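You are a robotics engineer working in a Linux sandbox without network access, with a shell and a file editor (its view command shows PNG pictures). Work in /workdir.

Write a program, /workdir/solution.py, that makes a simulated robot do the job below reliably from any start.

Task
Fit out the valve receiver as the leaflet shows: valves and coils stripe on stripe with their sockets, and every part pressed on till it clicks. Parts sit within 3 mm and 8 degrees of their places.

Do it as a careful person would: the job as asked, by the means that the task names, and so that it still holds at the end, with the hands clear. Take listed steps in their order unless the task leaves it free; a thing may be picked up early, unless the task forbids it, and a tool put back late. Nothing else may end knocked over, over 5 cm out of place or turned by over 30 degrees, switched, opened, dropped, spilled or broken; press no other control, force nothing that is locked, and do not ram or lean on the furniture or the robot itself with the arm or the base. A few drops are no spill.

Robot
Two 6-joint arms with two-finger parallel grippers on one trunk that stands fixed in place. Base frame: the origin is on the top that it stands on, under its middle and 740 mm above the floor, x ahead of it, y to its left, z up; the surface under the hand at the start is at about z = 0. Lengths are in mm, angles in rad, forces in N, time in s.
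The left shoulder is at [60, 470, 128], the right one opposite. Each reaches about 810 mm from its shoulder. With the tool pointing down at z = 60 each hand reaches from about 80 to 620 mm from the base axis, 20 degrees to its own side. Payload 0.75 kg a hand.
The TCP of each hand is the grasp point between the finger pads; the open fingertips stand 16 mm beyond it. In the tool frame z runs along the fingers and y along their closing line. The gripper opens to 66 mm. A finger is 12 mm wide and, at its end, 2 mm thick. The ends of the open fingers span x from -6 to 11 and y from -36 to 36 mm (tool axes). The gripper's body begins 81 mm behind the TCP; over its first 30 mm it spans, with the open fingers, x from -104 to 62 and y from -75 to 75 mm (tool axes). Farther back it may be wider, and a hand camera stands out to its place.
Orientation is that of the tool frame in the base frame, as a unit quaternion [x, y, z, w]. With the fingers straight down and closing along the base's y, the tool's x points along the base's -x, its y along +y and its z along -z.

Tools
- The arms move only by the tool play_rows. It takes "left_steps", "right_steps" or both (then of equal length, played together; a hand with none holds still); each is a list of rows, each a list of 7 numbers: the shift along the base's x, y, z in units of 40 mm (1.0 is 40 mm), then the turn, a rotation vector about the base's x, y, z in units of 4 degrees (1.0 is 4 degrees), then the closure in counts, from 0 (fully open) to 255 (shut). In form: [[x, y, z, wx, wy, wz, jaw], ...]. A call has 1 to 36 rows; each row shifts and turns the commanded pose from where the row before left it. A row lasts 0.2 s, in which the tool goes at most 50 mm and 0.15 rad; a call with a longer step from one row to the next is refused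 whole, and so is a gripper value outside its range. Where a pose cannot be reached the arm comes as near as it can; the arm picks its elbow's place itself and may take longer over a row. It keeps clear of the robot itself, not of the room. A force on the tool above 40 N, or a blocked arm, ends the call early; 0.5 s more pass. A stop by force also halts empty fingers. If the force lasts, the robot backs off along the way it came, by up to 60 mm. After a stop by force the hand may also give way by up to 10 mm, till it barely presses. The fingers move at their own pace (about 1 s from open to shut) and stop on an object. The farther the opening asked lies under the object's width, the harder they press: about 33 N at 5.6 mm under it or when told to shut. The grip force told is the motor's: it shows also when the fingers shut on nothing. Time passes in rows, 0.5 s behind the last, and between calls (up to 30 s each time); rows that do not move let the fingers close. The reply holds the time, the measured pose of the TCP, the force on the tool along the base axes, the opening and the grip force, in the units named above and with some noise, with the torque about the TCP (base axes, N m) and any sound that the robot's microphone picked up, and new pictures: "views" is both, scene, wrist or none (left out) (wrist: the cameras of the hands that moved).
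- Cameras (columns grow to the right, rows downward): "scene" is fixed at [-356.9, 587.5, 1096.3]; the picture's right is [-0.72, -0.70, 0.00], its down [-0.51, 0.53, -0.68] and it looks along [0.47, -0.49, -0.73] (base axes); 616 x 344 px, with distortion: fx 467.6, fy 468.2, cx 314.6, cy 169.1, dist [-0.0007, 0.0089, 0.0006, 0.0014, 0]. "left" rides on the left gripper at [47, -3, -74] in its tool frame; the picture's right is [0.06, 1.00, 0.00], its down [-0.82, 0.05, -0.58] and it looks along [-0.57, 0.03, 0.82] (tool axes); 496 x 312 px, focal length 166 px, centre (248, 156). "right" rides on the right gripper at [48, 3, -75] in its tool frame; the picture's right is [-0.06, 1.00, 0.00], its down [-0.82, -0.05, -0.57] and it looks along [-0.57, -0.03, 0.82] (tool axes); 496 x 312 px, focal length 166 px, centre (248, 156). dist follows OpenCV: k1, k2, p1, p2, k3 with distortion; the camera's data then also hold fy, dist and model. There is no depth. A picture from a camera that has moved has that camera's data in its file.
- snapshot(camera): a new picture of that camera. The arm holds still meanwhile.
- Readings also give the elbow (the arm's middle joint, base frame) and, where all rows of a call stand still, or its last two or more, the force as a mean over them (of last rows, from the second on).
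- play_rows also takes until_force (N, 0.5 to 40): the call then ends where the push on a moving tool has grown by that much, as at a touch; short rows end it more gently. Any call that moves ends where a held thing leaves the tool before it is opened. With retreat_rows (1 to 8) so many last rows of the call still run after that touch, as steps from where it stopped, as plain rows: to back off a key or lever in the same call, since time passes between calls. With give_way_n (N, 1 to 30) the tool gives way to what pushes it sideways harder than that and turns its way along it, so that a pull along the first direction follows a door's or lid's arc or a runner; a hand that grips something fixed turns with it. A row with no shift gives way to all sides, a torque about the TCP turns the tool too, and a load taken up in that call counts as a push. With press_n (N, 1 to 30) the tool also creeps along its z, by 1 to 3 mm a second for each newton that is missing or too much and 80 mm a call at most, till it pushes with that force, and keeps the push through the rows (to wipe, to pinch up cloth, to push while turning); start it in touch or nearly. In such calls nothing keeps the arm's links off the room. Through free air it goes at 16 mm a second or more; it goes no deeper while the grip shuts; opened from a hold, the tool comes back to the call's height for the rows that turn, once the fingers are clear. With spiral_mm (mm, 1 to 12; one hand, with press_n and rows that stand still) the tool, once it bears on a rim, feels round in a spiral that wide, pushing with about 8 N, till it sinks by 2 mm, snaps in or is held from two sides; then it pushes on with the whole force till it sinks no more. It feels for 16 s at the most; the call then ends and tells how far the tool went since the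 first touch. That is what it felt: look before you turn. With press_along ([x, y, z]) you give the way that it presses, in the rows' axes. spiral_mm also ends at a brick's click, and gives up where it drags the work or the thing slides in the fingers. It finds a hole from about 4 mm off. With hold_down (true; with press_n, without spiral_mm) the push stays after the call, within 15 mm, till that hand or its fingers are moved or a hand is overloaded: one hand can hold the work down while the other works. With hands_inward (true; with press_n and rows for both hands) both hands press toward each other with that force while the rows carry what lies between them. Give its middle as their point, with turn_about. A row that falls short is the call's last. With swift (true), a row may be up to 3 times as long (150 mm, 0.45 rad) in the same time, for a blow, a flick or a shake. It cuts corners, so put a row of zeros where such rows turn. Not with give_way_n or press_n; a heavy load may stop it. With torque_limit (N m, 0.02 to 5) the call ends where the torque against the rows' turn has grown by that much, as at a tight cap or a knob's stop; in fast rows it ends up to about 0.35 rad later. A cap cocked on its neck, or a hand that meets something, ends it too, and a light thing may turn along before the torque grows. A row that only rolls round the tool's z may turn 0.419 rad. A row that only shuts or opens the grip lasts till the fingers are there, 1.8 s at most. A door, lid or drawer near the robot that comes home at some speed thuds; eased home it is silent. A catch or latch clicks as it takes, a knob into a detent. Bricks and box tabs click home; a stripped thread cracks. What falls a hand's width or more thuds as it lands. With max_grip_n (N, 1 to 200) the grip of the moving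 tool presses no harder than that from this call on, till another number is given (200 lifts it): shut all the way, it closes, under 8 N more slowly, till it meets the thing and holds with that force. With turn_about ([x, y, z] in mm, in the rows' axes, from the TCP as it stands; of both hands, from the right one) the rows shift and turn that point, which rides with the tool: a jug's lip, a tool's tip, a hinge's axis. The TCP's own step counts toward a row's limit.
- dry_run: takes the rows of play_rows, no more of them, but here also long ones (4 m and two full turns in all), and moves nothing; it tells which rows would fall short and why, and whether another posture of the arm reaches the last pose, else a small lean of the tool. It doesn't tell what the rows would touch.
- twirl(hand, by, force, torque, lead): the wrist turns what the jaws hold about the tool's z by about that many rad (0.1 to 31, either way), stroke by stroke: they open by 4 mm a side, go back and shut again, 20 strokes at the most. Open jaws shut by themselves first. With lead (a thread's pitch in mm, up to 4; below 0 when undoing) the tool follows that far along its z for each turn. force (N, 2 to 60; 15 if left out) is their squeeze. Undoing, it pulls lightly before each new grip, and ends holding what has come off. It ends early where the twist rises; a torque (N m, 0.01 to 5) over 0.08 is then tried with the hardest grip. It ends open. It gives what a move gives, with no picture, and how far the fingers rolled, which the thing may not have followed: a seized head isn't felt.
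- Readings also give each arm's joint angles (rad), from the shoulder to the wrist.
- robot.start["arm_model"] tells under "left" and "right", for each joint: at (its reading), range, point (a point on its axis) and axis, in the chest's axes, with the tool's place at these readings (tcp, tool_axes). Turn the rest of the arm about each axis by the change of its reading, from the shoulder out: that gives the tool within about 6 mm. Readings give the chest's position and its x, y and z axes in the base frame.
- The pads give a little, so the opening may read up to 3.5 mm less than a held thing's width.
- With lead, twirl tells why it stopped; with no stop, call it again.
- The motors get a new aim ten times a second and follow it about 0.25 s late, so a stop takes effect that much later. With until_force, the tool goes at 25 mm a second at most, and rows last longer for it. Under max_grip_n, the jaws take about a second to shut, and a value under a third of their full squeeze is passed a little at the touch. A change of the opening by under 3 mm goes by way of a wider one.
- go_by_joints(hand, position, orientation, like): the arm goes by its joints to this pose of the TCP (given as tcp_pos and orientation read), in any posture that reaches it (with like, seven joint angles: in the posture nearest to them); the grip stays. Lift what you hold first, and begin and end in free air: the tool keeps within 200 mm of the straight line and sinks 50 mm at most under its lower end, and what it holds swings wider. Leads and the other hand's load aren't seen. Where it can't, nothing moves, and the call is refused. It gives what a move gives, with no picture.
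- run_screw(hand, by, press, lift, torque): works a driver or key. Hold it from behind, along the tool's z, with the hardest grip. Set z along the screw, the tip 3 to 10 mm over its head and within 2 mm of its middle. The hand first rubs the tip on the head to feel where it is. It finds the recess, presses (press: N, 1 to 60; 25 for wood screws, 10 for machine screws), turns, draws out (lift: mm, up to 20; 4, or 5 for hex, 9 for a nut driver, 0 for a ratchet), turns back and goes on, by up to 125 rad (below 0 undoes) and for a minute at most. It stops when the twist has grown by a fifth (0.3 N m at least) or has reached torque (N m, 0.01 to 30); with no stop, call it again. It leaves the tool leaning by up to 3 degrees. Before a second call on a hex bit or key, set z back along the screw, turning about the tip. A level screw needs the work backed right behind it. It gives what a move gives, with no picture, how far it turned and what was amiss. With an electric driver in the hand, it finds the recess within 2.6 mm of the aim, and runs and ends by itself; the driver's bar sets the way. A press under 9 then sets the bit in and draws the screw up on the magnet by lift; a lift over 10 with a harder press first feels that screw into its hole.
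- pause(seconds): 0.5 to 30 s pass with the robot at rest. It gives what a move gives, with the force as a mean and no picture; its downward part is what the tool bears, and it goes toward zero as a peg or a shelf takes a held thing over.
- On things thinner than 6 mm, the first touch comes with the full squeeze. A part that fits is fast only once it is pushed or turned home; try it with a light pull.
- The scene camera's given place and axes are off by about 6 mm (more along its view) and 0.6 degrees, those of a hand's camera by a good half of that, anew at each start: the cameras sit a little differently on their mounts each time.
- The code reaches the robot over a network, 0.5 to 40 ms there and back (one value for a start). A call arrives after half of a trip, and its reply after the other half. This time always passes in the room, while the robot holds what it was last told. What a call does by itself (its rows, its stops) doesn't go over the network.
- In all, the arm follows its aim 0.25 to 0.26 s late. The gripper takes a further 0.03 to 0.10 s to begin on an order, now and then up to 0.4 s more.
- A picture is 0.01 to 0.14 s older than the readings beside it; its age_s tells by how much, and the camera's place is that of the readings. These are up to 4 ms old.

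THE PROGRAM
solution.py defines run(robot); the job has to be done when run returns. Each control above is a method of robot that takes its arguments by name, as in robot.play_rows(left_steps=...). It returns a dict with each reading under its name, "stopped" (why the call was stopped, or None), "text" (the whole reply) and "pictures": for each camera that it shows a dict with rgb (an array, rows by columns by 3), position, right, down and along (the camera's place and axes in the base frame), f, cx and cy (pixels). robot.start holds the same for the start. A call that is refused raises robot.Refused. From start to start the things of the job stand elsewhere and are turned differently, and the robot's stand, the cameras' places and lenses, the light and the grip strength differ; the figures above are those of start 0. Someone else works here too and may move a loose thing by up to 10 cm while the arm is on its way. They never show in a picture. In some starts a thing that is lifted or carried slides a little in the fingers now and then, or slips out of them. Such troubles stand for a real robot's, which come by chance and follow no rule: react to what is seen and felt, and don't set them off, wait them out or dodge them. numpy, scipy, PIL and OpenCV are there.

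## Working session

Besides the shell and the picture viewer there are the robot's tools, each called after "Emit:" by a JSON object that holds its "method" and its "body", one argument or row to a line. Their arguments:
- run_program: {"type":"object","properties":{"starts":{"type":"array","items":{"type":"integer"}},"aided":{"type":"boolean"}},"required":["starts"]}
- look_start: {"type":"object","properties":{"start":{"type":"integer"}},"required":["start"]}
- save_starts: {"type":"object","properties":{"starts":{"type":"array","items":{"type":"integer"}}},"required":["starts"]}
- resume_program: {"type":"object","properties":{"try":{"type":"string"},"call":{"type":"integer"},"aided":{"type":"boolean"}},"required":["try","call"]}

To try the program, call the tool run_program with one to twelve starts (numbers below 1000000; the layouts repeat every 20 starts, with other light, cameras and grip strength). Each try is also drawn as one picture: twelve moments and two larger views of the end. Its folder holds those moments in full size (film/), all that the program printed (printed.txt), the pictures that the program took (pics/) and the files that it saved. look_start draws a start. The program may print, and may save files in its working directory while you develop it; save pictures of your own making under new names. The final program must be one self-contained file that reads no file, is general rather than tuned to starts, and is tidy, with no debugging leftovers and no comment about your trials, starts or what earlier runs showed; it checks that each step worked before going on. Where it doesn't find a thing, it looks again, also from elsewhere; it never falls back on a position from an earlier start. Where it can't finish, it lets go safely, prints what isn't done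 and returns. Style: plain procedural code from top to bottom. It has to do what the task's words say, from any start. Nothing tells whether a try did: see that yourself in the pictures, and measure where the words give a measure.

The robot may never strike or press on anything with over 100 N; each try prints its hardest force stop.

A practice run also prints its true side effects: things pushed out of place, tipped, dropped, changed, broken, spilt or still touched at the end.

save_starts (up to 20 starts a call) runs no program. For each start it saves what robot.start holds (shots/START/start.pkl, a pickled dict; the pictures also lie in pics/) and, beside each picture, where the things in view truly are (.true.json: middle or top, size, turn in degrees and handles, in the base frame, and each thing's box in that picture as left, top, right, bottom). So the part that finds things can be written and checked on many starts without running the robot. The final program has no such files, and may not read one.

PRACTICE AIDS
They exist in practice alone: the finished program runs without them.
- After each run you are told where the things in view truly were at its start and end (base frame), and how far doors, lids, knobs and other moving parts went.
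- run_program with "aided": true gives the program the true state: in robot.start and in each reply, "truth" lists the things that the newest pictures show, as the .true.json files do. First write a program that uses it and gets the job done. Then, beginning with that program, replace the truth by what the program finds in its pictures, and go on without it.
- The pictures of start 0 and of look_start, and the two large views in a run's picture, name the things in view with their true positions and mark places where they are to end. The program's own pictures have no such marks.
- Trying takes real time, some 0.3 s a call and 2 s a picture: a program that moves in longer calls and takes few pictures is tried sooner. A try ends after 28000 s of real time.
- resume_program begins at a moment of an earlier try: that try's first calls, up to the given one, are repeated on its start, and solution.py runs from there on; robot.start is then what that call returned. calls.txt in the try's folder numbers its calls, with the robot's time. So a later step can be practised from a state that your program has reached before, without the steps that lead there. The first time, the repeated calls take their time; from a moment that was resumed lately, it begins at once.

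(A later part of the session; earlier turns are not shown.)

```bash
cd /workdir; cat src/10_geometry.py src/20_things.py src/30_arms.py
```

```text
"""Fits out the valve receiver: valves, cans, coils, crystals and knobs, in the leaflet's order."""
from types import SimpleNamespace as Record

import cv2
import numpy as np

# ---------------------------------------------------------------- poses

UP = np.array([0.0, 0.0, 1.0])


def pose(rotation=np.eye(3), position=(0, 0, 0)):
    m = np.zeros(np.broadcast_shapes(rotation.shape[:-2], np.shape(position)[:-1]) + (4, 4))
    m[..., :3, :3], m[..., :3, 3], m[..., 3, 3] = rotation, position, 1
    return m


def shift(x, y, z):
    return pose(position=(x, y, z))


def turn(vector):
    return cv2.Rodrigues(np.asarray(vector, float))[0]


def turn_vector(rotation):
    sine = np.array([rotation[2, 1] - rotation[1, 2], rotation[0, 2] - rotation[2, 0],
                     rotation[1, 0] - rotation[0, 1]]) / 2
    size, cosine = np.linalg.norm(sine), (np.trace(rotation) - 1) / 2
    if cosine < -0.99:
        return cv2.Rodrigues(np.ascontiguousarray(rotation))[0].ravel()
    return sine * np.arctan2(size, cosine) / max(size, 1e-12)


def plane_turn(a, i, j):
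    m = np.zeros(np.shape(a) + (3, 3)) + np.eye(3)
    m[..., i, i], m[..., i, j], m[..., j, i], m[..., j, j] = np.cos(a), -np.sin(a), np.sin(a), np.cos(a)
    return m


def rx(a):
    return plane_turn(a, 1, 2)


def ry(a):
    return plane_turn(a, 2, 0)


def rz(a):
    return plane_turn(a, 0, 1)


def inverse(m):
    back = np.swapaxes(m[..., :3, :3], -1, -2)
    return pose(back, -(back @ m[..., :3, 3:])[..., 0])


def apply(m, points):
    origin = m[..., :3, 3] if np.ndim(points) == 1 else m[..., None, :3, 3]
    return np.asarray(points) @ np.swapaxes(m[..., :3, :3], -1, -2) + origin


def nudged(m, step):
    """m turned about its own origin by step[:3] and shifted by step[3:], in the outer axes."""
    return pose(turn(step[:3]) @ m[:3, :3], m[:3, 3] + step[3:])


def difference(a, b):
    """The step for which nudged(b, step) is a."""
    return np.r_[turn_vector(a[:3, :3] @ b[:3, :3].T), a[:3, 3] - b[:3, 3]]


def raised(m, height):
    return shift(0, 0, height) @ m


def unit(v):
    return v / np.maximum(np.linalg.norm(v, axis=-1, keepdims=True), 1e-12)


def wrap(a):
    return (a + np.pi) % (2 * np.pi) - np.pi


def leaning(heading, lean):
    """Tool axes: fingers down, then leant towards the heading with the camera underneath (degrees)."""
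    return rz(np.radians(heading)) @ ry(np.pi - np.radians(lean))


# ---------------------------------------------------------------- solids

GLASS, MIRROR = (115, 120, 118), (125, 125, 125)


def tinted(colour):
    return colour + 0.4 * (GLASS - colour)


def box(x0, x1, y0, y1, z0, z1, side=(0, 0, 0), top=None):
    return Record(round=False, pose=shift((x0 + x1) / 2, (y0 + y1) / 2, (z0 + z1) / 2),
                  size=np.array([x1 - x0, y1 - y0, z1 - z0]) / 2, side=side, top=top or side)


def cone(x, y, z0, z1, r0, r1, side=(0, 0, 0), top=None):
    return Record(round=True, pose=shift(x, y, z0), size=np.array([z1 - z0, r0, r1], float),
                  side=side, top=top or side)


def placed(m, solids):
    return [Record(round=s.round, pose=m @ s.pose, size=s.size, side=s.side, top=s.top) for s in solids]


def bounds(s):
    """Middle and radius of a ball round the solid."""
    if s.round:
        return s.pose[:3, 3] + s.pose[:3, 2] * s.size[0] / 2, np.hypot(s.size[0] / 2, s.size[1:].max())
    return s.pose[:3, 3], np.linalg.norm(s.size)


def distance(solids, points, far=40.0):
    """Signed distance of each point from the nearest solid, up to far."""
    best = np.full(len(points), far)
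    if not len(points):
        return best
    low, high = points.min(0) - far, points.max(0) + far
    for s in solids:
        middle, radius = bounds(s)
        if (middle + radius < low).any() or (middle - radius > high).any():
            continue
        p = (points - s.pose[:3, 3]) @ s.pose[:3, :3]
        if s.round:
            height, r0, r1 = s.size
            radius = r0 + (r1 - r0) * np.clip(p[:, 2] / height, 0, 1)
            out = np.stack([np.hypot(p[:, 0], p[:, 1]) - radius, np.abs(p[:, 2] - height / 2) - height / 2])
        else:
            out = (np.abs(p) - s.size).T
        best = np.minimum(best, np.sqrt((np.maximum(out, 0) ** 2).sum(0)) + np.minimum(out.max(0), 0))
    return best


def ray_hits(s, origin, rays):
    """Distance along each ray to the solid, and whether it meets an end face."""
    o = (origin - s.pose[:3, 3]) @ s.pose[:3, :3]
    d = rays @ s.pose[:3, :3]
    d = np.where(np.abs(d) < 1e-9, 1e-9, d)
    if not s.round:
        entry = (-np.sign(d) * s.size - o) / d
        near, far = entry.max(1), ((np.sign(d) * s.size - o) / d).min(1)
        return np.where((near < far) & (near > 0), near, np.inf), entry.argmax(1) == 2
    height, r0, r1 = s.size
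    slope = (r1 - r0) / height
    radius = r0 + slope * o[2]
    a = d[:, 0] ** 2 + d[:, 1] ** 2 - (slope * d[:, 2]) ** 2
    b = o[0] * d[:, 0] + o[1] * d[:, 1] - radius * slope * d[:, 2]
    root = b * b - a * (o[0] ** 2 + o[1] ** 2 - radius ** 2)
    wall = (-b - np.sqrt(np.maximum(root, 0))) / np.where(np.abs(a) < 1e-12, 1e-12, a)
    z = o[2] + wall * d[:, 2]
    wall = np.where((root > 0) & (z >= 0) & (z <= height) & (wall > 0), wall, np.inf)
    upward = d[:, 2] > 0
    end = (np.where(upward, 0, height) - o[2]) / d[:, 2]
    inside = np.hypot(o[0] + end * d[:, 0], o[1] + end * d[:, 1]) <= np.where(upward, r0, r1)
    end = np.where(inside & (end > 0), end, np.inf)
    return np.minimum(wall, end), end < wall


def cast(solids, origin, rays):
    """Distance, index and colour of the first opaque solid that each ray meets, and whether glass is before it."""
    depth, index, colour = np.full(len(rays), np.inf), np.full(len(rays), -1), np.full((len(rays), 3), 110.0)
    glass = depth.copy()
    for i, s in enumerate(solids):
        middle, radius = bounds(s)
        to = middle - origin
        spare = to @ to - radius ** 2
        near = np.nonzero(rays @ to > np.sqrt(spare))[0] if spare > 0 else np.arange(len(rays))
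        if len(near) and s.side is GLASS:
            glass[near] = np.minimum(glass[near], ray_hits(s, origin, rays[near])[0])
        elif len(near):
            t, end = ray_hits(s, origin, rays[near])
            first = t < depth[near]
            near = near[first]
            depth[near], index[near] = t[first], i
            colour[near] = np.where(end[first, None], s.top, s.side)
    return depth, index, np.where((glass < depth)[:, None], tinted(colour), colour), glass < depth


def outline(s, origin, spacing):
    """Points and tangents along the edges of the solid as seen from origin, spacing (rad) apart."""
    o = (origin - s.pose[:3, 3]) @ s.pose[:3, :3]
    step = np.clip(spacing * np.linalg.norm(o), 0.5, 12)
    lines, points, tangents = [], [np.zeros((0, 3))], [np.zeros((0, 3))]
    if s.round:
        height, r0, r1 = s.size
        for z, r in ((0, r0), (height, r1))[int(height < 1):]:
            a = np.linspace(0, 2 * np.pi, int(np.clip(2 * np.pi * r / step, 6, 64)), endpoint=False)
            points.append(np.stack([r * np.cos(a), r * np.sin(a), z + 0 * a], 1))
            tangents.append(np.stack([-np.sin(a), np.cos(a), 0 * a], 1))
        cosine = (r0 + (r1 - r0) * o[2] / height) / max(np.hypot(o[0], o[1]), 1e-6)
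        for sign in (-1, 1) if abs(cosine) < 1 else ():
            out = rz(np.arctan2(o[1], o[0]) + sign * np.arccos(cosine))[:, 0]
            lines.append((out * r0, out * r1 + UP * height))
    else:
        for along, b, c in ((0, 1, 2), (1, 2, 0), (2, 0, 1)):
            for sb, sc in ((-1, -1), (-1, 1), (1, -1), (1, 1)):
                if o[b] * sb > s.size[b] or o[c] * sc > s.size[c]:
                    middle, half = np.zeros(3), np.eye(3)[along] * s.size[along]
                    middle[b], middle[c] = sb * s.size[b], sc * s.size[c]
                    lines.append((middle - half, middle + half))
    for a, b in lines:
        count = int(min(np.linalg.norm(b - a) / step, 60))
        if count:
            points.append(a + (np.arange(count)[:, None] + 0.5) / count * (b - a))
            tangents.append(np.tile(unit(b - a), (count, 1)))
    return apply(s.pose, np.vstack(points)), np.vstack(tangents) @ s.pose[:3, :3].T


def skin(s, step):
    """Points spread over the surface of the solid."""
    if s.round:
        height, r0, r1 = s.size
        a = np.linspace(0, 2 * np.pi, 12, endpoint=False)
        rings = [np.stack([r * np.cos(a), r * np.sin(a), t * height + 0 * a], 1)
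                 for t in np.linspace(0, 1, int(height / step) + 2) for r in [r0 + (r1 - r0) * t]]
        return apply(s.pose, np.vstack(rings + [[0, 0, 0], [0, 0, height]]))
    grid = np.stack(np.meshgrid(*[np.linspace(-h, h, int(2 * h / step) + 2) for h in s.size]), -1).reshape(-1, 3)
    return apply(s.pose, grid[(np.abs(grid) > s.size - 1e-6).any(1)])


# ---------------------------------------------------------------- the receiver, from the middle of its work board

BOARD_TOP, DECK, SOCKET_TOP, HOLDER_TOP, RING_TOP = 9.0, 59.0, 74.0, 71.3, 24.0
SOCKETS = {"V1": (58.6, 117.4), "RED": (58.6, 52.6), "V2": (58.6, -12.2),
           "GREEN": (0.1, 85.0), "OUTPUT": (-2.1, 14.2), "RECT": (-8.2, -56.7)}
HOLDERS = {"BLUE": (-62.8, 40.4), "YELLOW": (-62.8, -16.3)}
SHAFTS = {"GAIN": (-58.7, 113.3), "TUNE": (-58.7, -101.3)}
RINGS = [(-5.4, 192.3), (-5.4, 258.1), (-5.4, -188.3), (-5.4, -255.1), (98.7, -186.2), (98.7, -252.9)]
SLOTS = [(-101.4, -255.3), (-101.4, -188.5)]
TABLE = [box(-150, 900, -900, 900, -40, 0, (165, 158, 140))]
PAPER = (165, 161, 152)
LEAFLET = [box(0, 193, -210, 210, 0, 4, PAPER)] + placed(pose(ry(np.radians(27)), (10.5, 0, 2)),
                                                         [box(0, 1, -210, 210, 0, 297, PAPER)])


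def receiver_solids():
    """The board with its rings and slots, and the bare chassis."""
    wood, wood_side = (145, 114, 80), (60, 46, 33)
    solids = [box(-160, 160, -290, 290, 0, BOARD_TOP, (110, 85, 58), (58, 80, 100)),
              box(-88.5, 87.6, -145.5, 145.7, BOARD_TOP, DECK, (42, 47, 48), (98, 103, 99)),
              box(22.8, 82.5, -139.2, -69.5, DECK, 120.5, (25, 25, 25), (42, 42, 42)),
              cone(-16.4, -125.4, DECK, 102, 13.2, 13.2, (75, 75, 73), (125, 125, 122)),
              box(-157.9, -148.2, -56, 54, BOARD_TOP, BOARD_TOP + 0.2, (185, 185, 175))]
    for x, y in SOCKETS.values():
        solids += [cone(x, y, DECK, SOCKET_TOP, 17.5, 17.5, (32, 21, 16), (70, 48, 40)),
                   cone(x, y, SOCKET_TOP, SOCKET_TOP + 0.1, 4, 4, (10, 8, 8)),
                   cone(x - 14.1, y, SOCKET_TOP, SOCKET_TOP + 0.2, 2.2, 2.2, (190, 185, 175)),
                   box(x - 17.9, x - 17, y - 1.6, y + 1.6, DECK + 1.5, SOCKET_TOP - 1.2, (140, 138, 130))]
    for (x, y), label in zip(HOLDERS.values(), ((48, 66, 115), (165, 128, 45))):
        solids += [box(x - 7.6, x + 7.6, y - 15.1, y + 15.1, DECK, HOLDER_TOP, (105, 100, 90), (215, 212, 197)),
                   box(x - 17, x - 11.4, y - 15, y + 15, DECK, DECK + 0.2, label)]
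    for x, y in SHAFTS.values():
        solids += [cone(x, y, DECK, DECK + 4.3, 6.4, 6.4, (55, 46, 27), (110, 86, 40)),
                   cone(x, y, DECK + 4.3, DECK + 20.7, 3, 3, (72, 68, 60), (135, 135, 133))]
    for x, y in RINGS:
        solids += [cone(x, y, BOARD_TOP, RING_TOP, 15.1, 15.1, wood_side, wood),
                   cone(x, y, RING_TOP, RING_TOP + 0.1, 11.4, 11.4, (45, 41, 35))]
    for x, y in SLOTS:
        solids += [box(x + d - 3.4, x + d + 3.4, y - 15.1, y + 15.1, BOARD_TOP, 20.2, wood_side, wood)
                   for d in (-5.4, 5.4)]
    return solids


# ---------------------------------------------------------------- the parts: foot at the origin, stripe towards -y

BLACK, STEEL, WHITE, COPPER = (32, 31, 30), (140, 140, 138), (200, 200, 190), (100, 50, 18)


def lathe(profile, side, top=None):
    return [cone(0, 0, z0, z1, r0, r1, side, top) for (z0, r0), (z1, r1) in zip(profile, profile[1:]) if z1 > z0]


def octal_base(radius, colour):
    return lathe([(14.7, radius), (30.6, radius)], colour) + lathe([(1, 3.7), (14.7, 3.7)], colour)


def electrodes(low, high, width, depth, mica):
    discs = [cone(0, 0, z - 0.2, z + 0.2, mica, mica, (95, 95, 92)) for z in (low, high)]
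    return discs + [box(-width / 2, width / 2, -depth / 2, depth / 2, low, high, (35, 35, 37))]


def new_kind(name, solids, hull, holds, **traits):
    """holds: heights and widths at which to grip. entry: the way from the first touch to the seat. stripe: its radius.
    symmetry: the turn after which it fits again. bite: how far the fingertips may pass its axis when it lies."""
    points = np.vstack([skin(s, 12) for s in hull])
    usual = dict(stripe=None, symmetry=360, turn_step=15, entry=13, bite=12, best_slant=24, best_height=21,
                 pins=14.7, length=points[:, 2].max(), widest=2 * points[:, 0].max(), lying=points[:, 1].max())
    return Record(name=name, solids=solids, hull=hull, points=points, holds=holds, **{**usual, **traits})


def small_valve():
    solids = (octal_base(15.25, BLACK) + lathe([(30.6, 14.2), (70.8, 14.1), (75.5, 12.8)], GLASS)
              + electrodes(41.2, 66.5, 12.7, 7, 9) + lathe([(75.5, 12.7), (79.6, 9.3), (82.1, 3.7)], (60, 62, 63)))
    hull = lathe([(0, 10), (14, 10), (14, 15), (30, 15), (30, 14), (72, 14), (82, 7)], BLACK)
    return new_kind("small valve", solids, hull, [(23, 30), (38, 28), (52, 28), (65, 28)], stripe=15.7)


def tall_valve():
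    bulb = [(30.6, 15.3), (50, 20), (64, 22.2), (78, 20), (91, 15.3), (102, 14.4)]
    solids = (octal_base(16.6, (75, 36, 28)) + lathe(bulb, GLASS) + electrodes(40.8, 82.2, 20, 10, 13.1)
              + lathe([(102, 14.3), (109, 10.5), (112, 5)], (60, 62, 63)))
    hull = lathe([(0, 10), (14, 10), (14, 16.5), (34, 16.5)] + bulb[1:] + [(112, 8)], BLACK)
    return new_kind("tall valve", solids, hull, [(23, 33), (64, 44), (96, 29.5)], stripe=17)


def metal_valve():
    body = [(30.6, 16.5), (33.7, 16.5), (33.7, 12.9), (81, 12.9), (84.3, 10.8)]
    hull = lathe([(0, 10), (14, 10), (14, 15), (30.6, 15)] + body, BLACK)
    return new_kind("black metal valve", octal_base(15.3, BLACK) + lathe(body, BLACK), hull,
                    [(22, 30.3), (46, 26), (60, 26), (73, 26)], stripe=15.7)


def coil(name, colour, winding):
    solids = (octal_base(15.3, colour) + lathe([(30.6, 15), (78, 15), (78, 16.8), (80.3, 16.8)], colour)
              + lathe([(z, 15.4) for z in winding], COPPER))
    hull = lathe([(0, 10), (14, 10), (14, 15), (77, 15), (77, 16.5), (80, 16.5)], BLACK)
    return new_kind(name, solids, hull, [(23, 30), (37, 30), (52, 30), (66, 30)], stripe=15.7)


def crystal(name, colour):
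    solids = [box(-10.1, 10.1, -4.8, 4.8, 10.2, 38.8, colour), box(-7.8, 7.8, -5, 5, 16.4, 35.1, MIRROR)]
    solids += [cone(x, 0, 0.3, 10.2, 0.8, 0.8, MIRROR) for x in (-6.2, 6.2)]
    return new_kind(name, solids, [solids[0], box(-7, 7, -2, 2, 0, 10)], [(18, 20), (24, 20), (31, 20)],
                    symmetry=180, turn_step=90, pins=10.2, entry=9, bite=3.2, best_slant=45, best_height=24)


def can():
    solids = lathe([(0, 21.1), (91.5, 21.1), (93, 19.5)], MIRROR)
    return new_kind("screening can", solids, solids, [(22, 42), (38, 42), (54, 42), (70, 42)], symmetry=15, entry=86, pins=0,
                    best_slant=32, best_height=50)


def knob():
    body = lathe([(0, 15), (17, 14.7), (21, 12.3)], BLACK)
    return new_kind("fluted knob", body + lathe([(21, 8.5), (21.2, 8.5)], STEEL), body, [(10, 30)], symmetry=15,
                    entry=16, pins=0.1, best_slant=20, best_height=7)


KINDS = {kind.name: kind for kind in (
    small_valve(), can(), coil("green coil", (28, 85, 42), (37.5, 47)), coil("red coil", (140, 36, 32), (37.2, 55.2)),
    metal_valve(), tall_valve(), crystal("yellow crystal", (140, 108, 25)), crystal("blue crystal", (30, 44, 100)),
    knob())}

# the leaflet's steps: which kind goes where, and how high its foot then is
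STEPS = [("small valve", SOCKETS["V1"], 61), ("small valve", SOCKETS["V2"], 61),
         ("screening can", SOCKETS["V1"], 59), ("screening can", SOCKETS["V2"], 59),
         ("red coil", SOCKETS["RED"], 61), ("green coil", SOCKETS["GREEN"], 61),
         ("tall valve", SOCKETS["OUTPUT"], 61), ("black metal valve", SOCKETS["RECT"], 61),
         ("yellow crystal", HOLDERS["YELLOW"], 62.3), ("blue crystal", HOLDERS["BLUE"], 62.3),
         ("fluted knob", SHAFTS["GAIN"], 64), ("fluted knob", SHAFTS["TUNE"], 64)]


def new_part(kind, m):
    """evidence: for a stripe at each degree round it. promise, ends: how sure its pose is, and which end is which."""
    return Record(kind=kind, pose=m, stripe=0.0, evidence=np.zeros(360), views=[], hand=None, seated=False,
                  lost=False, trusted=False, promise=0.0, ends=0.0, failures=[])


# ---------------------------------------------------------------- arms

SHOULDERS = {"left": np.array([60.0, 470, 128]), "right": np.array([60.0, -470, 128])}
UPPER_ARM, FOREARM, HAND_LENGTH = np.array([59.55, 0, 300]), 300.0, 199.75
JOINT_LOW = np.array([-2.6, -1.7, 0.42, -2.9, 0.3, -2.95])
JOINT_HIGH = np.array([2.6, 1.17, 2.75, 2.9, 2.13, 2.95])
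JOINT_PLAY = np.array([0.004, 0.014, 0.009, 0.004, 0.0045, 0.0045])
FULL_OPENING, SWOOP, STILL = 66.0, 24.0, np.zeros(6)
HAND_BODY = [box(-32, 30, -75, 75, -116, -81), box(34, 62, -14, 14, -97, -71),
             box(-110, -58, -22, 22, -146, -97), box(-38, 38, -38, 38, -215, -116)]
BODY_POINTS = np.vstack([skin(s, 22) for s in HAND_BODY])
# cross-sections of a finger: z, x from and to, y from and to beyond half the opening
FINGER = np.array([[16, -3, 10, 0, 2.5], [8, -6, 11, 0.7, 5.5], [0, -8, 13, 1.5, 9], [-12, -12, 15, 2.7, 14],
                   [-26, -16, 18, 4, 19.5], [-39, -21, 21, 5.5, 25], [-48, -25, 27, 6.5, 27],
                   [-58, -25, 25, 7.5, 28], [-70, -23, 21, 8, 28]])
FINGER_POINTS = np.array([(x, y, z) for z, x0, x1, y0, y1 in FINGER for x in (x0, (x0 + x1) / 2, x1)
                          for y in (y0, y1)])

robot = None
world = Record(reading={}, sounds=[], hands={}, parts=[], missing=[name for name, _, _ in STEPS], board=None,
               receiver=[], fixtures=[], heights=None)


def forward(side, q):
    upper = rz(q[..., 0]) @ ry(q[..., 1])
    fore = upper @ ry(q[..., 2])
    rotation = fore @ rz(q[..., 3]) @ ry(q[..., 4]) @ rz(q[..., 5])
    return pose(rotation, SHOULDERS[side] + upper @ UPPER_ARM + fore[..., 2] * FOREARM + rotation[..., 2] * HAND_LENGTH)


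def backward(side, m):
    """Joint angles (elbow up) for tool poses; the elbow is straight where the arm is too short."""
    x, y, z = np.moveaxis(m[..., :3, 3] - HAND_LENGTH * m[..., :3, 2] - SHOULDERS[side], -1, 0)
    upper, offset = np.linalg.norm(UPPER_ARM), np.arctan2(UPPER_ARM[0], UPPER_ARM[2])
    cosine = np.clip((x * x + y * y + z * z - upper ** 2 - FOREARM ** 2) / (2 * upper * FOREARM), -1, 1)
    waist, bend = np.arctan2(y, x), np.arccos(cosine)
    shoulder = np.arctan2(np.hypot(x, y), z) - offset - np.arctan2(FOREARM * np.sin(bend), upper + FOREARM * cosine)
    w = ry(-shoulder - bend - offset) @ rz(-waist) @ m[..., :3, :3]
    return np.stack([waist, shoulder, bend + offset, np.arctan2(w[..., 1, 2], w[..., 0, 2]),
                     np.arccos(np.clip(w[..., 2, 2], -1, 1)), np.arctan2(w[..., 2, 1], -w[..., 2, 0])], -1)


def tool_pose(reading, side):
    quaternion = unit(np.array(reading[side + "_orientation"]))
    half = np.arctan2(np.linalg.norm(quaternion[:3]), quaternion[3])
    return pose(turn(2 * half * unit(quaternion[:3])), reading[side + "_tcp_pos"])


def jacobian(side, q):
    """How the tool is nudged by each joint."""
    upper, fore = rz(q[0]) @ ry(q[1]), rz(q[0]) @ ry(q[1] + q[2])
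    tip = forward(side, q)
    axes = np.array([UP, upper[:, 1], upper[:, 1], fore[:, 2], (fore @ rz(q[3]))[:, 1], tip[:3, 2]])
    wrist = tip[:3, 3] - HAND_LENGTH * tip[:3, 2]
    points = np.array([SHOULDERS[side]] * 2 + [SHOULDERS[side] + upper @ UPPER_ARM] + [wrist] * 3)
    return np.vstack([axes.T, np.cross(axes, tip[:3, 3] - points).T])


def read_joints(hand):
    """The joint angles, refined by the more exact reading of the tool's position."""
    q = np.array(world.reading[hand.side + "_joint angles"])[[0, 1, 3, 4, 5, 6]]
    if hand.side == "left":
        q = q * [-1, 1, 1, -1, 1, -1]
    weight = np.array([1, 1, 1, 0.008, 0.008, 0.008])
    slope = jacobian(hand.side, q) * weight[:, None]
    miss = difference(tool_pose(world.reading, hand.side), forward(hand.side, q)) * weight
    return q + np.linalg.solve(slope.T @ slope + np.eye(6), slope.T @ miss)


def opening(hand):
    return world.reading[hand.side + "_gripper_width"]


def base_error(hand, errors):
    return nudged(shift(*SHOULDERS[hand.side]), errors[6:12]) @ shift(*-SHOULDERS[hand.side])


def tool_at(hand, q, errors=None):
    """Where the tool truly is at these readings. errors: of the joints, the arm's base and the camera's mount."""
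    errors = hand.errors if errors is None else errors
    return base_error(hand, errors) @ forward(hand.side, q + errors[:6])


def tool(hand):
    return tool_at(hand, read_joints(hand))


def mount(hand, errors=None):
    return nudged(hand.mount, (hand.errors if errors is None else errors)[12:])


def joints_for(hand, m):
    """The readings at which the tool truly is at m."""
    return backward(hand.side, inverse(base_error(hand, hand.errors)) @ m) - hand.errors[:6]


def leeway(q):
    """How far the joints are from the nearest end of their ranges."""
    return np.minimum(q - JOINT_LOW, JOINT_HIGH - q).min(-1)


def finger_points(width):
    one = FINGER_POINTS + np.multiply.outer(width, [[0, 0.5, 0]])
    return np.concatenate([one, one * [1, -1, 1]], -2)


def jaw_count(width):
    return float(np.clip(255 * (1 - width / FULL_OPENING), 0, 255))


def take_reply(reply):
    world.reading = {**world.reading, "stopped": None, **reply}
    world.sounds += str(reply.get("heard") or "").split(",")
    return world.reading


def play(hand, rows, **options):
    return take_reply(robot.play_rows(**{hand.side + "_steps": rows}, **options))


def drive(hand, path, rest=0, **options):
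    """Plays a path of joint readings, leading each joint by its play so that friction does not hold it back."""
    q = read_joints(hand)
    for start in range(0, len(path), 32):
        before, slack, rows = q, hand.slack, []
        aim = forward(hand.side, q + slack)
        for target in path[start:start + 32]:
            moving = np.abs(target - q) > 0.0006
            slack = np.where(moving, np.sign(target - q) * JOINT_PLAY, slack)
            q = np.where(moving, target, q)
            step = difference(forward(hand.side, q + slack), aim)
            aim = forward(hand.side, q + slack)
            count = int(max(np.linalg.norm(step[:3]) / 0.148, np.linalg.norm(step[3:]) / 49.5)) + 1
            rows += [[*step[3:] / 40 / count, *np.degrees(step[:3]) / 4 / count, hand.jaw]] * count
        rows += [[0, 0, 0, 0, 0, 0, hand.jaw]] * rest * (start + 32 >= len(path))
        for first in range(0, len(rows), 36):
            if play(hand, rows[first:first + 36], **options)["stopped"]:
                break
        reached = read_joints(hand)
        hand.slack = np.where(np.abs(reached - before) > 0.03, slack,
                              np.clip(slack + q - reached, -1.2 * JOINT_PLAY, 1.2 * JOINT_PLAY))
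        if world.reading["stopped"]:
            return False
        q = reached
    return True


def line_path(hand, start, goal, step=25.0):
    """Joint readings along a straight line of the tool, or None if the arm cannot follow it."""
    change = difference(goal, start)
    count = int(max(np.linalg.norm(change[3:]) / step, np.linalg.norm(change[:3]) / (0.004 * step))) + 1
    path = joints_for(hand, np.array([nudged(start, change * i / count) for i in range(count + 1)]))
    return list(path[1:]) if leeway(path[1:]).min() > 0 and np.abs(np.diff(path, axis=0)).max() < 0.6 else None


def joint_path(hand, start, goal):
    poses = forward(hand.side, np.linspace(start, goal, 7))
    steps = np.array([difference(a, b) for a, b in zip(poses, poses[1:])])
    count = int(6 * max(np.linalg.norm(steps[:, :3], axis=1).max() / 0.13,
                        np.linalg.norm(steps[:, 3:], axis=1).max() / 42)) + 1
    return list(np.linspace(start, goal, count + 1)[1:])


def move(step):
    return np.r_[0, 0, 0, step]


def nudge(hand, steps, **options):
    """Plays steps of the tool, each a turn and a shift in the base's axes."""
    rows = []
    for step in steps:
        count = int(max(np.linalg.norm(step[:3]) / 0.135, np.linalg.norm(step[3:]) / 30)) + 1
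        rows += [[*step[3:] / 40 / count, *np.degrees(step[:3]) / 4 / count, hand.jaw]] * count
    return play(hand, rows, **options)


def push(hand):
    """How much more the tool is borne than when it last came down freely."""
    return world.reading[hand.side + "_ft_force"][2] - hand.idle


def outward(hand):
    return unit((tool(hand)[:3, 3] - SHOULDERS[hand.side]) * [1, 1, 0])


def swoop(hand, goal, sway):
    """Rises and comes down again on goal; coming the same way each time, the joints' friction repeats itself. Tells
    whether the tool got near."""
    way = joints_for(hand, np.array([raised(tool(hand), SWOOP), raised(goal, SWOOP), goal]))
    if leeway(way).min() < -0.03 or np.abs(way - read_joints(hand)).max() > 0.8:
        return False
    up, aside = move(UP * SWOOP), move(np.cross(UP, outward(hand)) * sway)
    nudge(hand, [up, difference(goal, tool(hand)) + aside, -aside - up / 4] + [-up / 4] * 3 + [STILL])
    hand.slack = np.clip(np.linalg.solve(jacobian(hand.side, read_joints(hand)), -up), -JOINT_PLAY, JOINT_PLAY)
    hand.idle += push(hand)
    return not world.reading["stopped"] and np.linalg.norm(tool(hand)[:3, 3] - goal[:3, 3]) < 26


def set_opening(hand, width):
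    hand.jaw = jaw_count(width)
    nudge(hand, [STILL] * 2, max_grip_n=200)
```

```bash
cd /workdir; cat src/40_cameras.py src/43_colours.py
```

```text
# ---------------------------------------------------------------- pictures and edges

FOCAL, CENTRE, WIDTH, HEIGHT = 166.0, np.array([247.5, 155.5]), 496, 312
# straight stretches of the outline of the finger on the +y side, with the finger to their one side
FINGER_RIM = np.array([[[0.4, 0, 15.5], [7.2, 0.1, 15.7]], [[8.9, 3.2, 13.9], [15.3, 15.5, -16.4]],
                       [[24.8, 10.5, -44], [26, 23.4, -44.1]], [[-22, 5.9, -43.4], [-2.1, 0.3, 12.7]],
                       [[10.3, 6.1, -41.9], [8.7, 5.8, -34.9]], [[17.8, 7.4, -51.3], [10.8, 6.8, -43.8]],
                       [[3.5, 7.4, -56.3], [14.9, 7.6, -56.1]]])


def project(camera, points):
    p = (np.asarray(points) - camera[:3, 3]) @ camera[:3, :3]
    return p[..., :2] / np.maximum(p[..., 2:], 1e-3) * FOCAL + CENTRE


def rays_of(camera, pixels):
    return unit(np.concatenate([(pixels - CENTRE) / FOCAL, np.ones(pixels.shape[:-1] + (1,))], -1) @ camera[:3, :3].T)


def log_colour(rgb):
    return np.log(np.asarray(rgb, np.float32) + 20)


def sample(image, pixels):
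    flat = np.clip(pixels, -9, 9999).astype(np.float32).reshape(-1, 2)
    if not len(flat):
        return np.zeros(pixels.shape[:-1] + image.shape[2:], image.dtype)
    grid = np.vstack([flat, np.zeros((-len(flat) % 256, 2), np.float32)]).reshape(-1, 256, 2)
    values = cv2.remap(image, grid, None, cv2.INTER_LINEAR, borderMode=cv2.BORDER_REPLICATE)
    return values.reshape((-1,) + image.shape[2:])[:len(flat)].reshape(pixels.shape[:-1] + image.shape[2:])


def finger_mask(camera_mount, width, margin=2):
    """1 where the picture shows a finger, and along the picture's border."""
    mask = np.zeros((HEIGHT, WIDTH), np.uint8)
    corners = np.array([[(x, y + width / 2, z) for x in (x0, x1) for y in (y0, y1)] for z, x0, x1, y0, y1 in FINGER])
    corners[0, :, 0] += [2, 2, -1, -1]
    corners[1:3, :, 0] += [2, 2, -1, -1]
    for sign in (-1, 1):
        for pair in zip(corners, corners[1:]):
            pixels = np.clip(project(camera_mount, np.vstack(pair) * [1, sign, 1]), -3000, 3000)
            cv2.fillConvexPoly(mask, cv2.convexHull(np.rint(pixels).astype(np.int32)), 1)
    mask = cv2.dilate(mask, np.ones((2 * margin + 1,) * 2))
    mask[:2] = mask[-2:] = mask[:, :2] = mask[:, -2:] = 1
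    return mask.astype(np.float32)


def model_edges(own, others, camera, mask, spacing=3.0):
    """The visible edge points of own, their outward normals in the picture, and what lies inside and outside."""
    origin = camera[:3, 3]
    pieces = [outline(s, origin, spacing / FOCAL) for s in own]
    points, tangents = np.vstack([p[0] for p in pieces]), np.vstack([p[1] for p in pieces])
    owner = np.concatenate([np.full(len(p[0]), i) for i, p in enumerate(pieces)])
    pixels = project(camera, points)
    keep = ((points - origin) @ camera[:3, 2] > 15) & (sample(mask, pixels) < 0.1)
    points, tangents, owner, pixels = points[keep], tangents[keep], owner[keep], pixels[keep]
    normals = unit(project(camera, points + 0.1 * tangents) - pixels)[:, ::-1] * [-1, 1]
    rays = rays_of(camera, np.vstack([pixels, pixels - 0.8 * normals, pixels + 0.8 * normals]))
    depth, index, colour, glassy = (a.reshape((3, len(points)) + a.shape[1:]) for a in cast(own + others, origin, rays))
    clear, shiny = np.array([(s.side is GLASS, s.side is MIRROR) for s in own])[owner].T
    flip, i = np.where(clear, glassy[2], index[2] == owner), np.arange(len(points))
    inner, outer = (1 + flip, i), (2 - flip, i)
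    foreign = (index[outer] < 0) | (index[outer] >= len(own))
    stark = np.linalg.norm(log_colour(colour[1]) - log_colour(colour[2]), axis=1) > 0.1
    keep = np.where(clear, glassy[inner] & ~glassy[outer] & (index[1] == index[2]) & foreign,
                    (index[inner] == owner) & (foreign | stark | shiny & (index[1] != index[2])))
    keep &= depth[0] > np.linalg.norm(points - origin, axis=1) - 1
    edges = dict(points=points, normals=np.where(flip[:, None], -normals, normals), inner=colour[inner],
                 outer=colour[outer], foreign=foreign, clear=clear, shiny=shiny, owner=owner)
    return Record(**{name: values[keep] for name, values in edges.items()})


def find_edges(image, pixels, edges, reach):
    """Offset along each normal to the edge that is most like the expected one, a weight for it, and how well such an
    edge would show there. What lies behind the model is taken from the picture."""
    offsets = np.arange(-reach - 2.5, reach + 2.51, 0.5)
    profile = sample(image, pixels[:, None] + offsets[None, :, None] * edges.normals[:, None])
    logs, behind, offsets = log_colour(profile), profile[:, 8:], offsets[4:-4]
    contrast, change = logs[:, 6:-2] - logs[:, 2:-6], profile[:, 5:-3] - profile[:, 3:-5]
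    steps = (np.where(edges.foreign[:, None, None], logs[:, 8:], log_colour(edges.outer)[:, None])
             - log_colour(np.where(edges.clear[:, None, None], tinted(behind), edges.inner[:, None])))
    steps = np.where(edges.shiny[:, None, None], 0.45 * unit(contrast), steps)
    size, wanted = np.linalg.norm(steps, axis=2), unit(steps)
    along, slope = (contrast * wanted).sum(2), (change * wanted).sum(2)
    fit = along - 0.5 * np.sqrt(np.maximum((contrast ** 2).sum(2) - along ** 2, 0))
    likeness = np.minimum(fit / (0.5 * np.maximum(size, 0.25)), 1.2)
    peak = (slope[:, 1:-1] >= slope[:, :-2]) & (slope[:, 1:-1] > slope[:, 2:])
    score = peak * likeness[:, 1:-1] * np.exp(-(offsets[1:-1] / reach) ** 2)
    i, k = np.arange(len(pixels)), score.argmax(1) + 1
    a, b, c = slope[i, k - 1], slope[i, k], slope[i, k + 1]
    found = offsets[k] + 0.5 * np.clip(0.5 * (a - c) / np.minimum(a - 2 * b + c, -1e-6), -1, 1)
    weight = np.clip(2 * likeness[i, k] - 0.4, 0, 1) * (score.max(1) > 0)
    return found, weight, np.maximum(np.clip(size[:, len(offsets) // 2] / 0.35, 0, 1) ** 2, weight)


def edge_motion(camera, points, normals, pivot):
    """How far each edge point moves along its normal when it is nudged about the pivot."""
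    p = (points - camera[:3, 3]) @ camera[:3, :3]
    slope = np.c_[normals, -(normals * p[:, :2]).sum(1) / p[:, 2]] * FOCAL / p[:, 2:] @ camera[:3, :3].T
    return np.c_[np.cross(points - pivot, slope), slope]


def robust_step(motion, found, weight, reach, stiffness, strain):
    """The step that best explains the edge offsets, against a spring that is already strained."""
    step = np.zeros(motion.shape[1])
    for _ in range(4):
        trust = weight / (1 + ((found - motion @ step) / (0.3 * reach)) ** 2) ** 2
        information = motion.T @ (motion * trust[:, None])
        step = np.linalg.solve(information + stiffness, motion.T @ (trust * found) - stiffness @ strain)
    return step, trust, information


def coarse_turn(image, pixels, edges, reach):
    """The turn of the camera, up to reach degrees, that lays the most model edges on edges of the picture."""
    soft = cv2.GaussianBlur(log_colour(image), (0, 0), 1.2)
    gradient = np.dstack([cv2.Sobel(soft, -1, 1, 0), cv2.Sobel(soft, -1, 0, 1)]) / 8
    some = slice(None, None, len(pixels) // 300 + 1)
    steps, normals = (log_colour(edges.outer) - log_colour(edges.inner))[some], edges.normals[some]
    wanted = (np.c_[steps * normals[:, :1], steps * normals[:, 1:]] / (0.2 * (steps ** 2).sum(1) + 0.004)[:, None])
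    rays = rays_of(np.eye(4), pixels[some])
    pans = np.radians(np.arange(-reach, reach + 0.01, 0.7))
    best = (-1, None)
    for roll in np.radians(np.arange(-reach, reach + 0.01, 1.5)):
        turns = np.array([turn((a, b, roll)) for a in pans for b in pans])
        spots = np.rint(project(np.eye(4), np.einsum("rij,nj->rni", turns, rays))).astype(int)
        seen = gradient[np.clip(spots[..., 1], 0, HEIGHT - 1), np.clip(spots[..., 0], 0, WIDTH - 1)]
        scores = np.clip(np.einsum("rnk,nk->rn", seen, wanted.astype(np.float32)), -0.3, 1).mean(1)
        best = max(best, (scores.max(), turns[scores.argmax()].T), key=lambda pair: pair[0])
    return best[1]


# ---------------------------------------------------------------- calibration

def new_hand(side):
    picture = robot.start["pictures"][side]
    camera = pose(turn(turn_vector(np.c_[picture["right"], picture["down"], picture["along"]])), picture["position"])
    spread = np.r_[np.radians([1.0, 1.0, 1.0, 3.0, 2.0, 4.0]), np.radians([0.8, 0.8, 1.0]), [16, 16, 4],
                   np.radians([0.4, 0.4, 0.4]), [4, 3, 4]]
    hand = Record(side=side, mount=inverse(tool_pose(robot.start, side)) @ camera, errors=np.zeros(18),
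                  covariance=np.diag(spread ** 2), slack=np.zeros(6), idle=0.0, jaw=0.0, held=None, grip=np.eye(4))
    calibrate_mount(hand, picture["rgb"])
    return hand


def learn(hand, sensitivity, innovation, noise):
    """One Kalman update of the hand's errors."""
    gain = hand.covariance @ sensitivity.T @ np.linalg.inv(sensitivity @ hand.covariance @ sensitivity.T + noise)
    hand.errors = hand.errors + gain @ innovation
    hand.covariance = (np.eye(18) - gain @ sensitivity) @ hand.covariance


def calibrate_mount(hand, rgb):
    """Finds how the camera sits on the hand from the outline of the open fingers."""
    image = rgb.astype(np.float32)
    along = FINGER_RIM[:, 1] - FINGER_RIM[:, 0]
    points = (FINGER_RIM[:, :1] + np.linspace(0, 1, 12)[:, None] * along[:, None]).reshape(-1, 3)
    points, along = points + [0, FULL_OPENING / 2, 0], np.repeat(along, 12, 0)
    points, along = np.vstack([points, points * [1, -1, 1]]), np.vstack([along, along * [-1, 1, -1]])
    stiffness, fits = np.diag([1e4] * 3 + [0.05] * 3), []
    for start in [(0, 0, 0)] + [tuple(7 * sign * axis) for axis in np.eye(3) for sign in (-1, 1)]:
        camera = shift(*start) @ hand.mount
        for reach in (20, 14, 9, 6, 4, 2):
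            pixels = project(camera, points)
            normals = unit(project(camera, points + 0.01 * along) - pixels)[:, ::-1] * [1, -1]
            edges = Record(normals=normals, inner=0 * normals[:, :1] + BLACK, outer=0 * normals[:, :1] + (85, 85, 85),
                           **dict.fromkeys(("foreign", "clear", "shiny"), np.zeros(len(points), bool)))
            found, weight, _ = find_edges(image, pixels, edges, reach)
            weight = weight * ((pixels > 2) & (pixels < [WIDTH - 3, HEIGHT - 3])).all(1)
            step, trust, information = robust_step(-edge_motion(camera, points, normals, camera[:3, 3]), found,
                                                   weight, reach, stiffness, difference(camera, hand.mount))
            camera = nudged(camera, step)
        fits.append((trust.mean(), camera, information))
    quality, camera, information = max(fits, key=lambda fit: fit[0])
    if quality > 0.35:
        noise = 3 * np.linalg.inv(information + stiffness) + np.diag([0.002] * 3 + [0.3] * 3) ** 2
        learn(hand, np.eye(18)[12:], difference(camera, mount(hand)), noise)


def fit_camera(view, camera, doubt, others, mask):
    """Lays the receiver's edges on the view's from this pose of its camera on. Returns how well they lie there, the
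    pose, and what the fit tells about it."""
    stiffness, reaches = np.linalg.inv(2 * doubt), (3, 2, 1.5)
    edges = model_edges(world.receiver, others, camera, mask)
    if len(edges.points) < 100:
        return 0.0, camera, stiffness
    blur = np.degrees(np.sqrt(np.diag(doubt)[:3].max() + np.diag(doubt)[3:].max() / 200 ** 2))
    if blur > 0.5:
        camera = camera @ pose(coarse_turn(view.image, project(camera, edges.points), edges, min(11, 1 + 2.5 * blur)))
        reaches = (6, 5, 4, 3, 2, 1.5)
    for reach in reaches:
        if reach in (6, 4):
            edges = model_edges(world.receiver, others, camera, mask)
        found, weight, _ = find_edges(view.image, project(camera, edges.points), edges, reach)
        step, trust, information = robust_step(-edge_motion(camera, edges.points, edges.normals, camera[:3, 3]),
                                               found, weight, reach, stiffness, difference(camera, view.camera))
        camera = nudged(camera, step)
    return trust.sum() / max(len(trust), 160), camera, information + stiffness


def locate_camera(hand, rgb):
    """The view of this picture, with the camera's pose fitted to the receiver; the hand learns from the fit."""
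    q = read_joints(hand)
    expected = tool_at(hand, q) @ mount(hand)
    sensitivity = np.stack([difference(tool_at(hand, q, e) @ mount(hand, e), expected) / 1e-4
                            for e in hand.errors + 1e-4 * np.eye(18)], 1)
    scatter = np.diag([0.002] * 3 + [0.6] * 3) ** 2
    doubt = sensitivity @ hand.covariance @ sensitivity.T + scatter
    view = Record(image=rgb.astype(np.float32), camera=expected, hand=hand, joints=q, mount=mount(hand),
                  mask=finger_mask(mount(hand), opening(hand)))
    mask = view.mask.copy()
    if hand.held:
        pixels = project(mount(hand), apply(hand.grip, hand.held.kind.points))
        hull = cv2.convexHull(np.rint(np.clip(pixels, -3000, 3000)).astype(np.int32))
        cv2.fillConvexPoly(mask, hull, 1)
        cv2.polylines(mask, [hull], True, 1, 9)
    shifts = np.vstack([[0, 0, 0], rz(np.radians(np.arange(0, 360, 60))) @ [25, 0, 0]])[:7 if doubt[3, 3] > 100 else 1]
    view.quality, camera, information = max((fit_camera(view, start, doubt, part_solids() + TABLE, mask)
                                             for start in pose(position=shifts) @ expected), key=lambda fit: fit[0])
    if view.quality > 0.25:
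        view.camera = camera
        learn(hand, sensitivity, difference(camera, expected), scatter + 4 * np.linalg.inv(information))
        view.mount = mount(hand)
    return view


def look(hand):
    picture = take_reply(robot.snapshot(camera=hand.side))["pictures"][hand.side]
    view = locate_camera(hand, picture["rgb"])
    set_against(view)
    return view



# ---------------------------------------------------------------- colours

PIXELS = np.stack(np.meshgrid(np.arange(0.5, WIDTH, 2), np.arange(0.5, HEIGHT, 2)), -1)
PALETTE = np.array([BLACK, (66, 68, 68), MIRROR, (140, 36, 32), (28, 85, 42), (140, 108, 25), (30, 44, 100),
                    (75, 36, 28), (75, 36, 12)], np.float32)
VIVID = np.std(log_colour(PALETTE), 1)
PITCH = 4.0


def unlikeness(image, expected, darkest, brightest, palest, tolerance):
    """How far each pixel is from the expected colour, which may be shaded, lit or paled within these limits."""
    wanted = log_colour(expected * np.clip(image.sum(-1) / expected.sum(-1), darkest, brightest)[..., None])
    logs = log_colour(image)
    tone, wanted_tone = logs - logs.mean(-1, keepdims=True), wanted - wanted.mean(-1, keepdims=True)
    strength = np.clip((tone * wanted_tone).sum(-1) / ((wanted_tone ** 2).sum(-1) + 1e-6), palest, 2 - palest)
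    off_tone = ((tone - strength[..., None] * wanted_tone) ** 2).sum(-1)
    return np.log1p(((logs - wanted).mean(-1) ** 2 / 9 + off_tone) / tolerance ** 2)


def set_against(view):
    """Notes in the view how far the fixed things are, its white-balanced picture, and where that shows others."""
    solids = world.receiver + world.fixtures + TABLE
    solids += [s for part in world.parts if part.seated for s in placed(part.pose, part.kind.solids)]
    depth, _, colour, _ = cast(solids, view.camera[:3, 3], rays_of(view.camera, PIXELS).reshape(-1, 3))
    view.depth, expected = (cv2.resize(np.float32(values).reshape(*PIXELS.shape[:2], -1), (WIDTH, HEIGHT))
                            for values in (np.minimum(depth, 2000), colour))
    image, expected = cv2.GaussianBlur(view.image, (0, 0), 0.6), cv2.GaussianBlur(expected, (0, 0), 1.0)
    ratio = np.log((image + 1) / (expected + 1))[view.mask == 0][::7]
    tones = ratio - ratio.mean(1, keepdims=True)
    plain = np.argsort(np.abs(tones).sum(1) + view.depth[view.mask == 0][::7] / 2000)[:len(tones) // 3]
    view.balanced = image / np.exp(np.median(tones[plain], 0) + np.percentile(ratio[plain].mean(1), 70))
    tolerance = 0.035 + 0.07 * cv2.morphologyEx(log_colour(expected), cv2.MORPH_GRADIENT, np.ones((3, 3))).max(2)
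    view.strange = np.min([unlikeness(view.balanced, np.roll(expected, offset, (0, 1)), 0.55, 1.2, 0.9, tolerance)
                           for offset in ((0, 0), (1, 1), (1, -1), (-1, 1), (-1, -1))], 0).clip(0, 3)


def likeness(colours, strange, shade):
    """How much more these colours look like a shade of the palette than like the background."""
    return np.clip(strange - unlikeness(colours, PALETTE[shade], 0.5, 1.9, 0.55, 0.035 + 0.15 * VIVID[shade]), -1.5, 2)


def sight(view, points):
    """Where the view shows these points, and how well."""
    pixels, back = project(view.camera, points), view.camera[:3, 3] - points
    far = np.linalg.norm(back, axis=-1)
    seen = (1 - sample(view.mask, pixels)) * (sample(view.depth, pixels) > far - 6) * (back @ view.camera[:3, 2] < 0)
    return pixels, np.float32(seen * np.minimum(250 / far, 1.2) ** 2 * np.clip(back[..., 2] / far / 0.3 - 1.3, 0, 1))


def probes(kind, rotation):
    """Points on and round a part that is turned so, from its middle, with a weight and a shade for each."""
    solids = placed(pose(rotation) @ shift(0, 0, -kind.length / 2), kind.solids)
    step = PITCH * (1 + (kind.length > 50))
    places = np.dstack(np.meshgrid(*[np.arange(-80, 81, step)] * 2)).reshape(-1, 2)
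    rays = unit(np.c_[places, np.full(len(places), -3000)])
    depth, index, colours, _ = cast(solids, 3000 * UP, rays)
    points, colours = 3000 * UP + rays[index >= 0] * depth[index >= 0, None], colours[index >= 0]
    if rotation[2, 2] > 0.9:
        core = (np.arange(20, kind.length - 10, 5) - kind.length / 2)[:, None] * rotation[:, 2]
        points = np.vstack([points, core])
        colours = np.vstack([colours] + [cast(solids, p + [0, 200, 0], -np.eye(3)[1:2])[2] for p in core])
    shades = np.linalg.norm(log_colour(colours)[:, None] - log_colour(PALETTE), axis=2).argmin(1)
    weights = (0.3 + VIVID[shades]) / np.sqrt(np.bincount(shades)[shades])
    gaps = np.linalg.norm(places[:, None] - points[:, :2], axis=2)
    ring = np.abs(gaps.min(1) - 5 - 1.3 * step) < step / 2
    nearest = gaps[ring].argmin(1)
    return (np.vstack([points, np.c_[places[ring], points[nearest, 2]]]),
            np.r_[weights / weights.sum(), np.full(len(nearest), -0.9 / len(nearest))], np.r_[shades, shades[nearest]])


def colour_merit(kind, m, views):
    """How much the colours in the views speak for a part of this kind at m."""
    points, weights, shades = probes(kind, m[:3, :3])
    total, seen = np.zeros(len(points)), 0.4
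    for view in views:
        pixels, worth = sight(view, points + apply(m, UP * kind.length / 2))
        total += worth * likeness(sample(view.balanced, pixels), sample(view.strange, pixels), shades)
        seen = seen + worth
    return weights @ np.where(weights > 0, total / seen, np.maximum(total / seen, 0))


def pin_sign(m, view):
    """How clearly the view shows a crystal's two pins below m."""
    across = np.arange(-1.5, 1.6, 0.5)[:, None] + [-3, 0, 3]
    points = np.array([[[[(x + dx, 0, z) for z in (2, 4, 6)] for dx in row] for row in across] for x in (-6.2, 6.2)])
    pixels, worth = sight(view, apply(m, points.reshape(-1, 3)).reshape(points.shape))
    left, middle, right = np.moveaxis(log_colour(sample(view.image, pixels)).mean(-1), 2, 0)
    ridges = np.maximum(np.minimum(middle - left, middle - right), np.minimum(left - middle, right - middle))
    return worth.min() * np.clip(6 * ridges.mean(2).min(0).max(), 0, 1)


def mouth_sign(m, view):
    """How much the foot of a can at m looks open: dull grey, where a closed end would mirror the ground."""
    points = apply(m, rz(np.arange(0, 6.2, 0.4)) @ [10, 0, 0])
    pixels, worth = sight(view, points)
    rays = unit(points - view.camera[:3, 3])
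    facing = rays @ m[:3, 2]
    mirrored = cast(world.receiver + TABLE, m[:3, 3], rays - 2 * facing[:, None] * m[:3, 2])[2]
    colours = sample(view.balanced, pixels)
    signs = unlikeness(colours, mirrored, 0.6, 1.1, 0.5, 0.04) - unlikeness(colours, PALETTE[1], 0.6, 1.25, 1, 0.04)
    return np.mean(worth * (facing > 0.35) * signs.clip(-1, 1))
```

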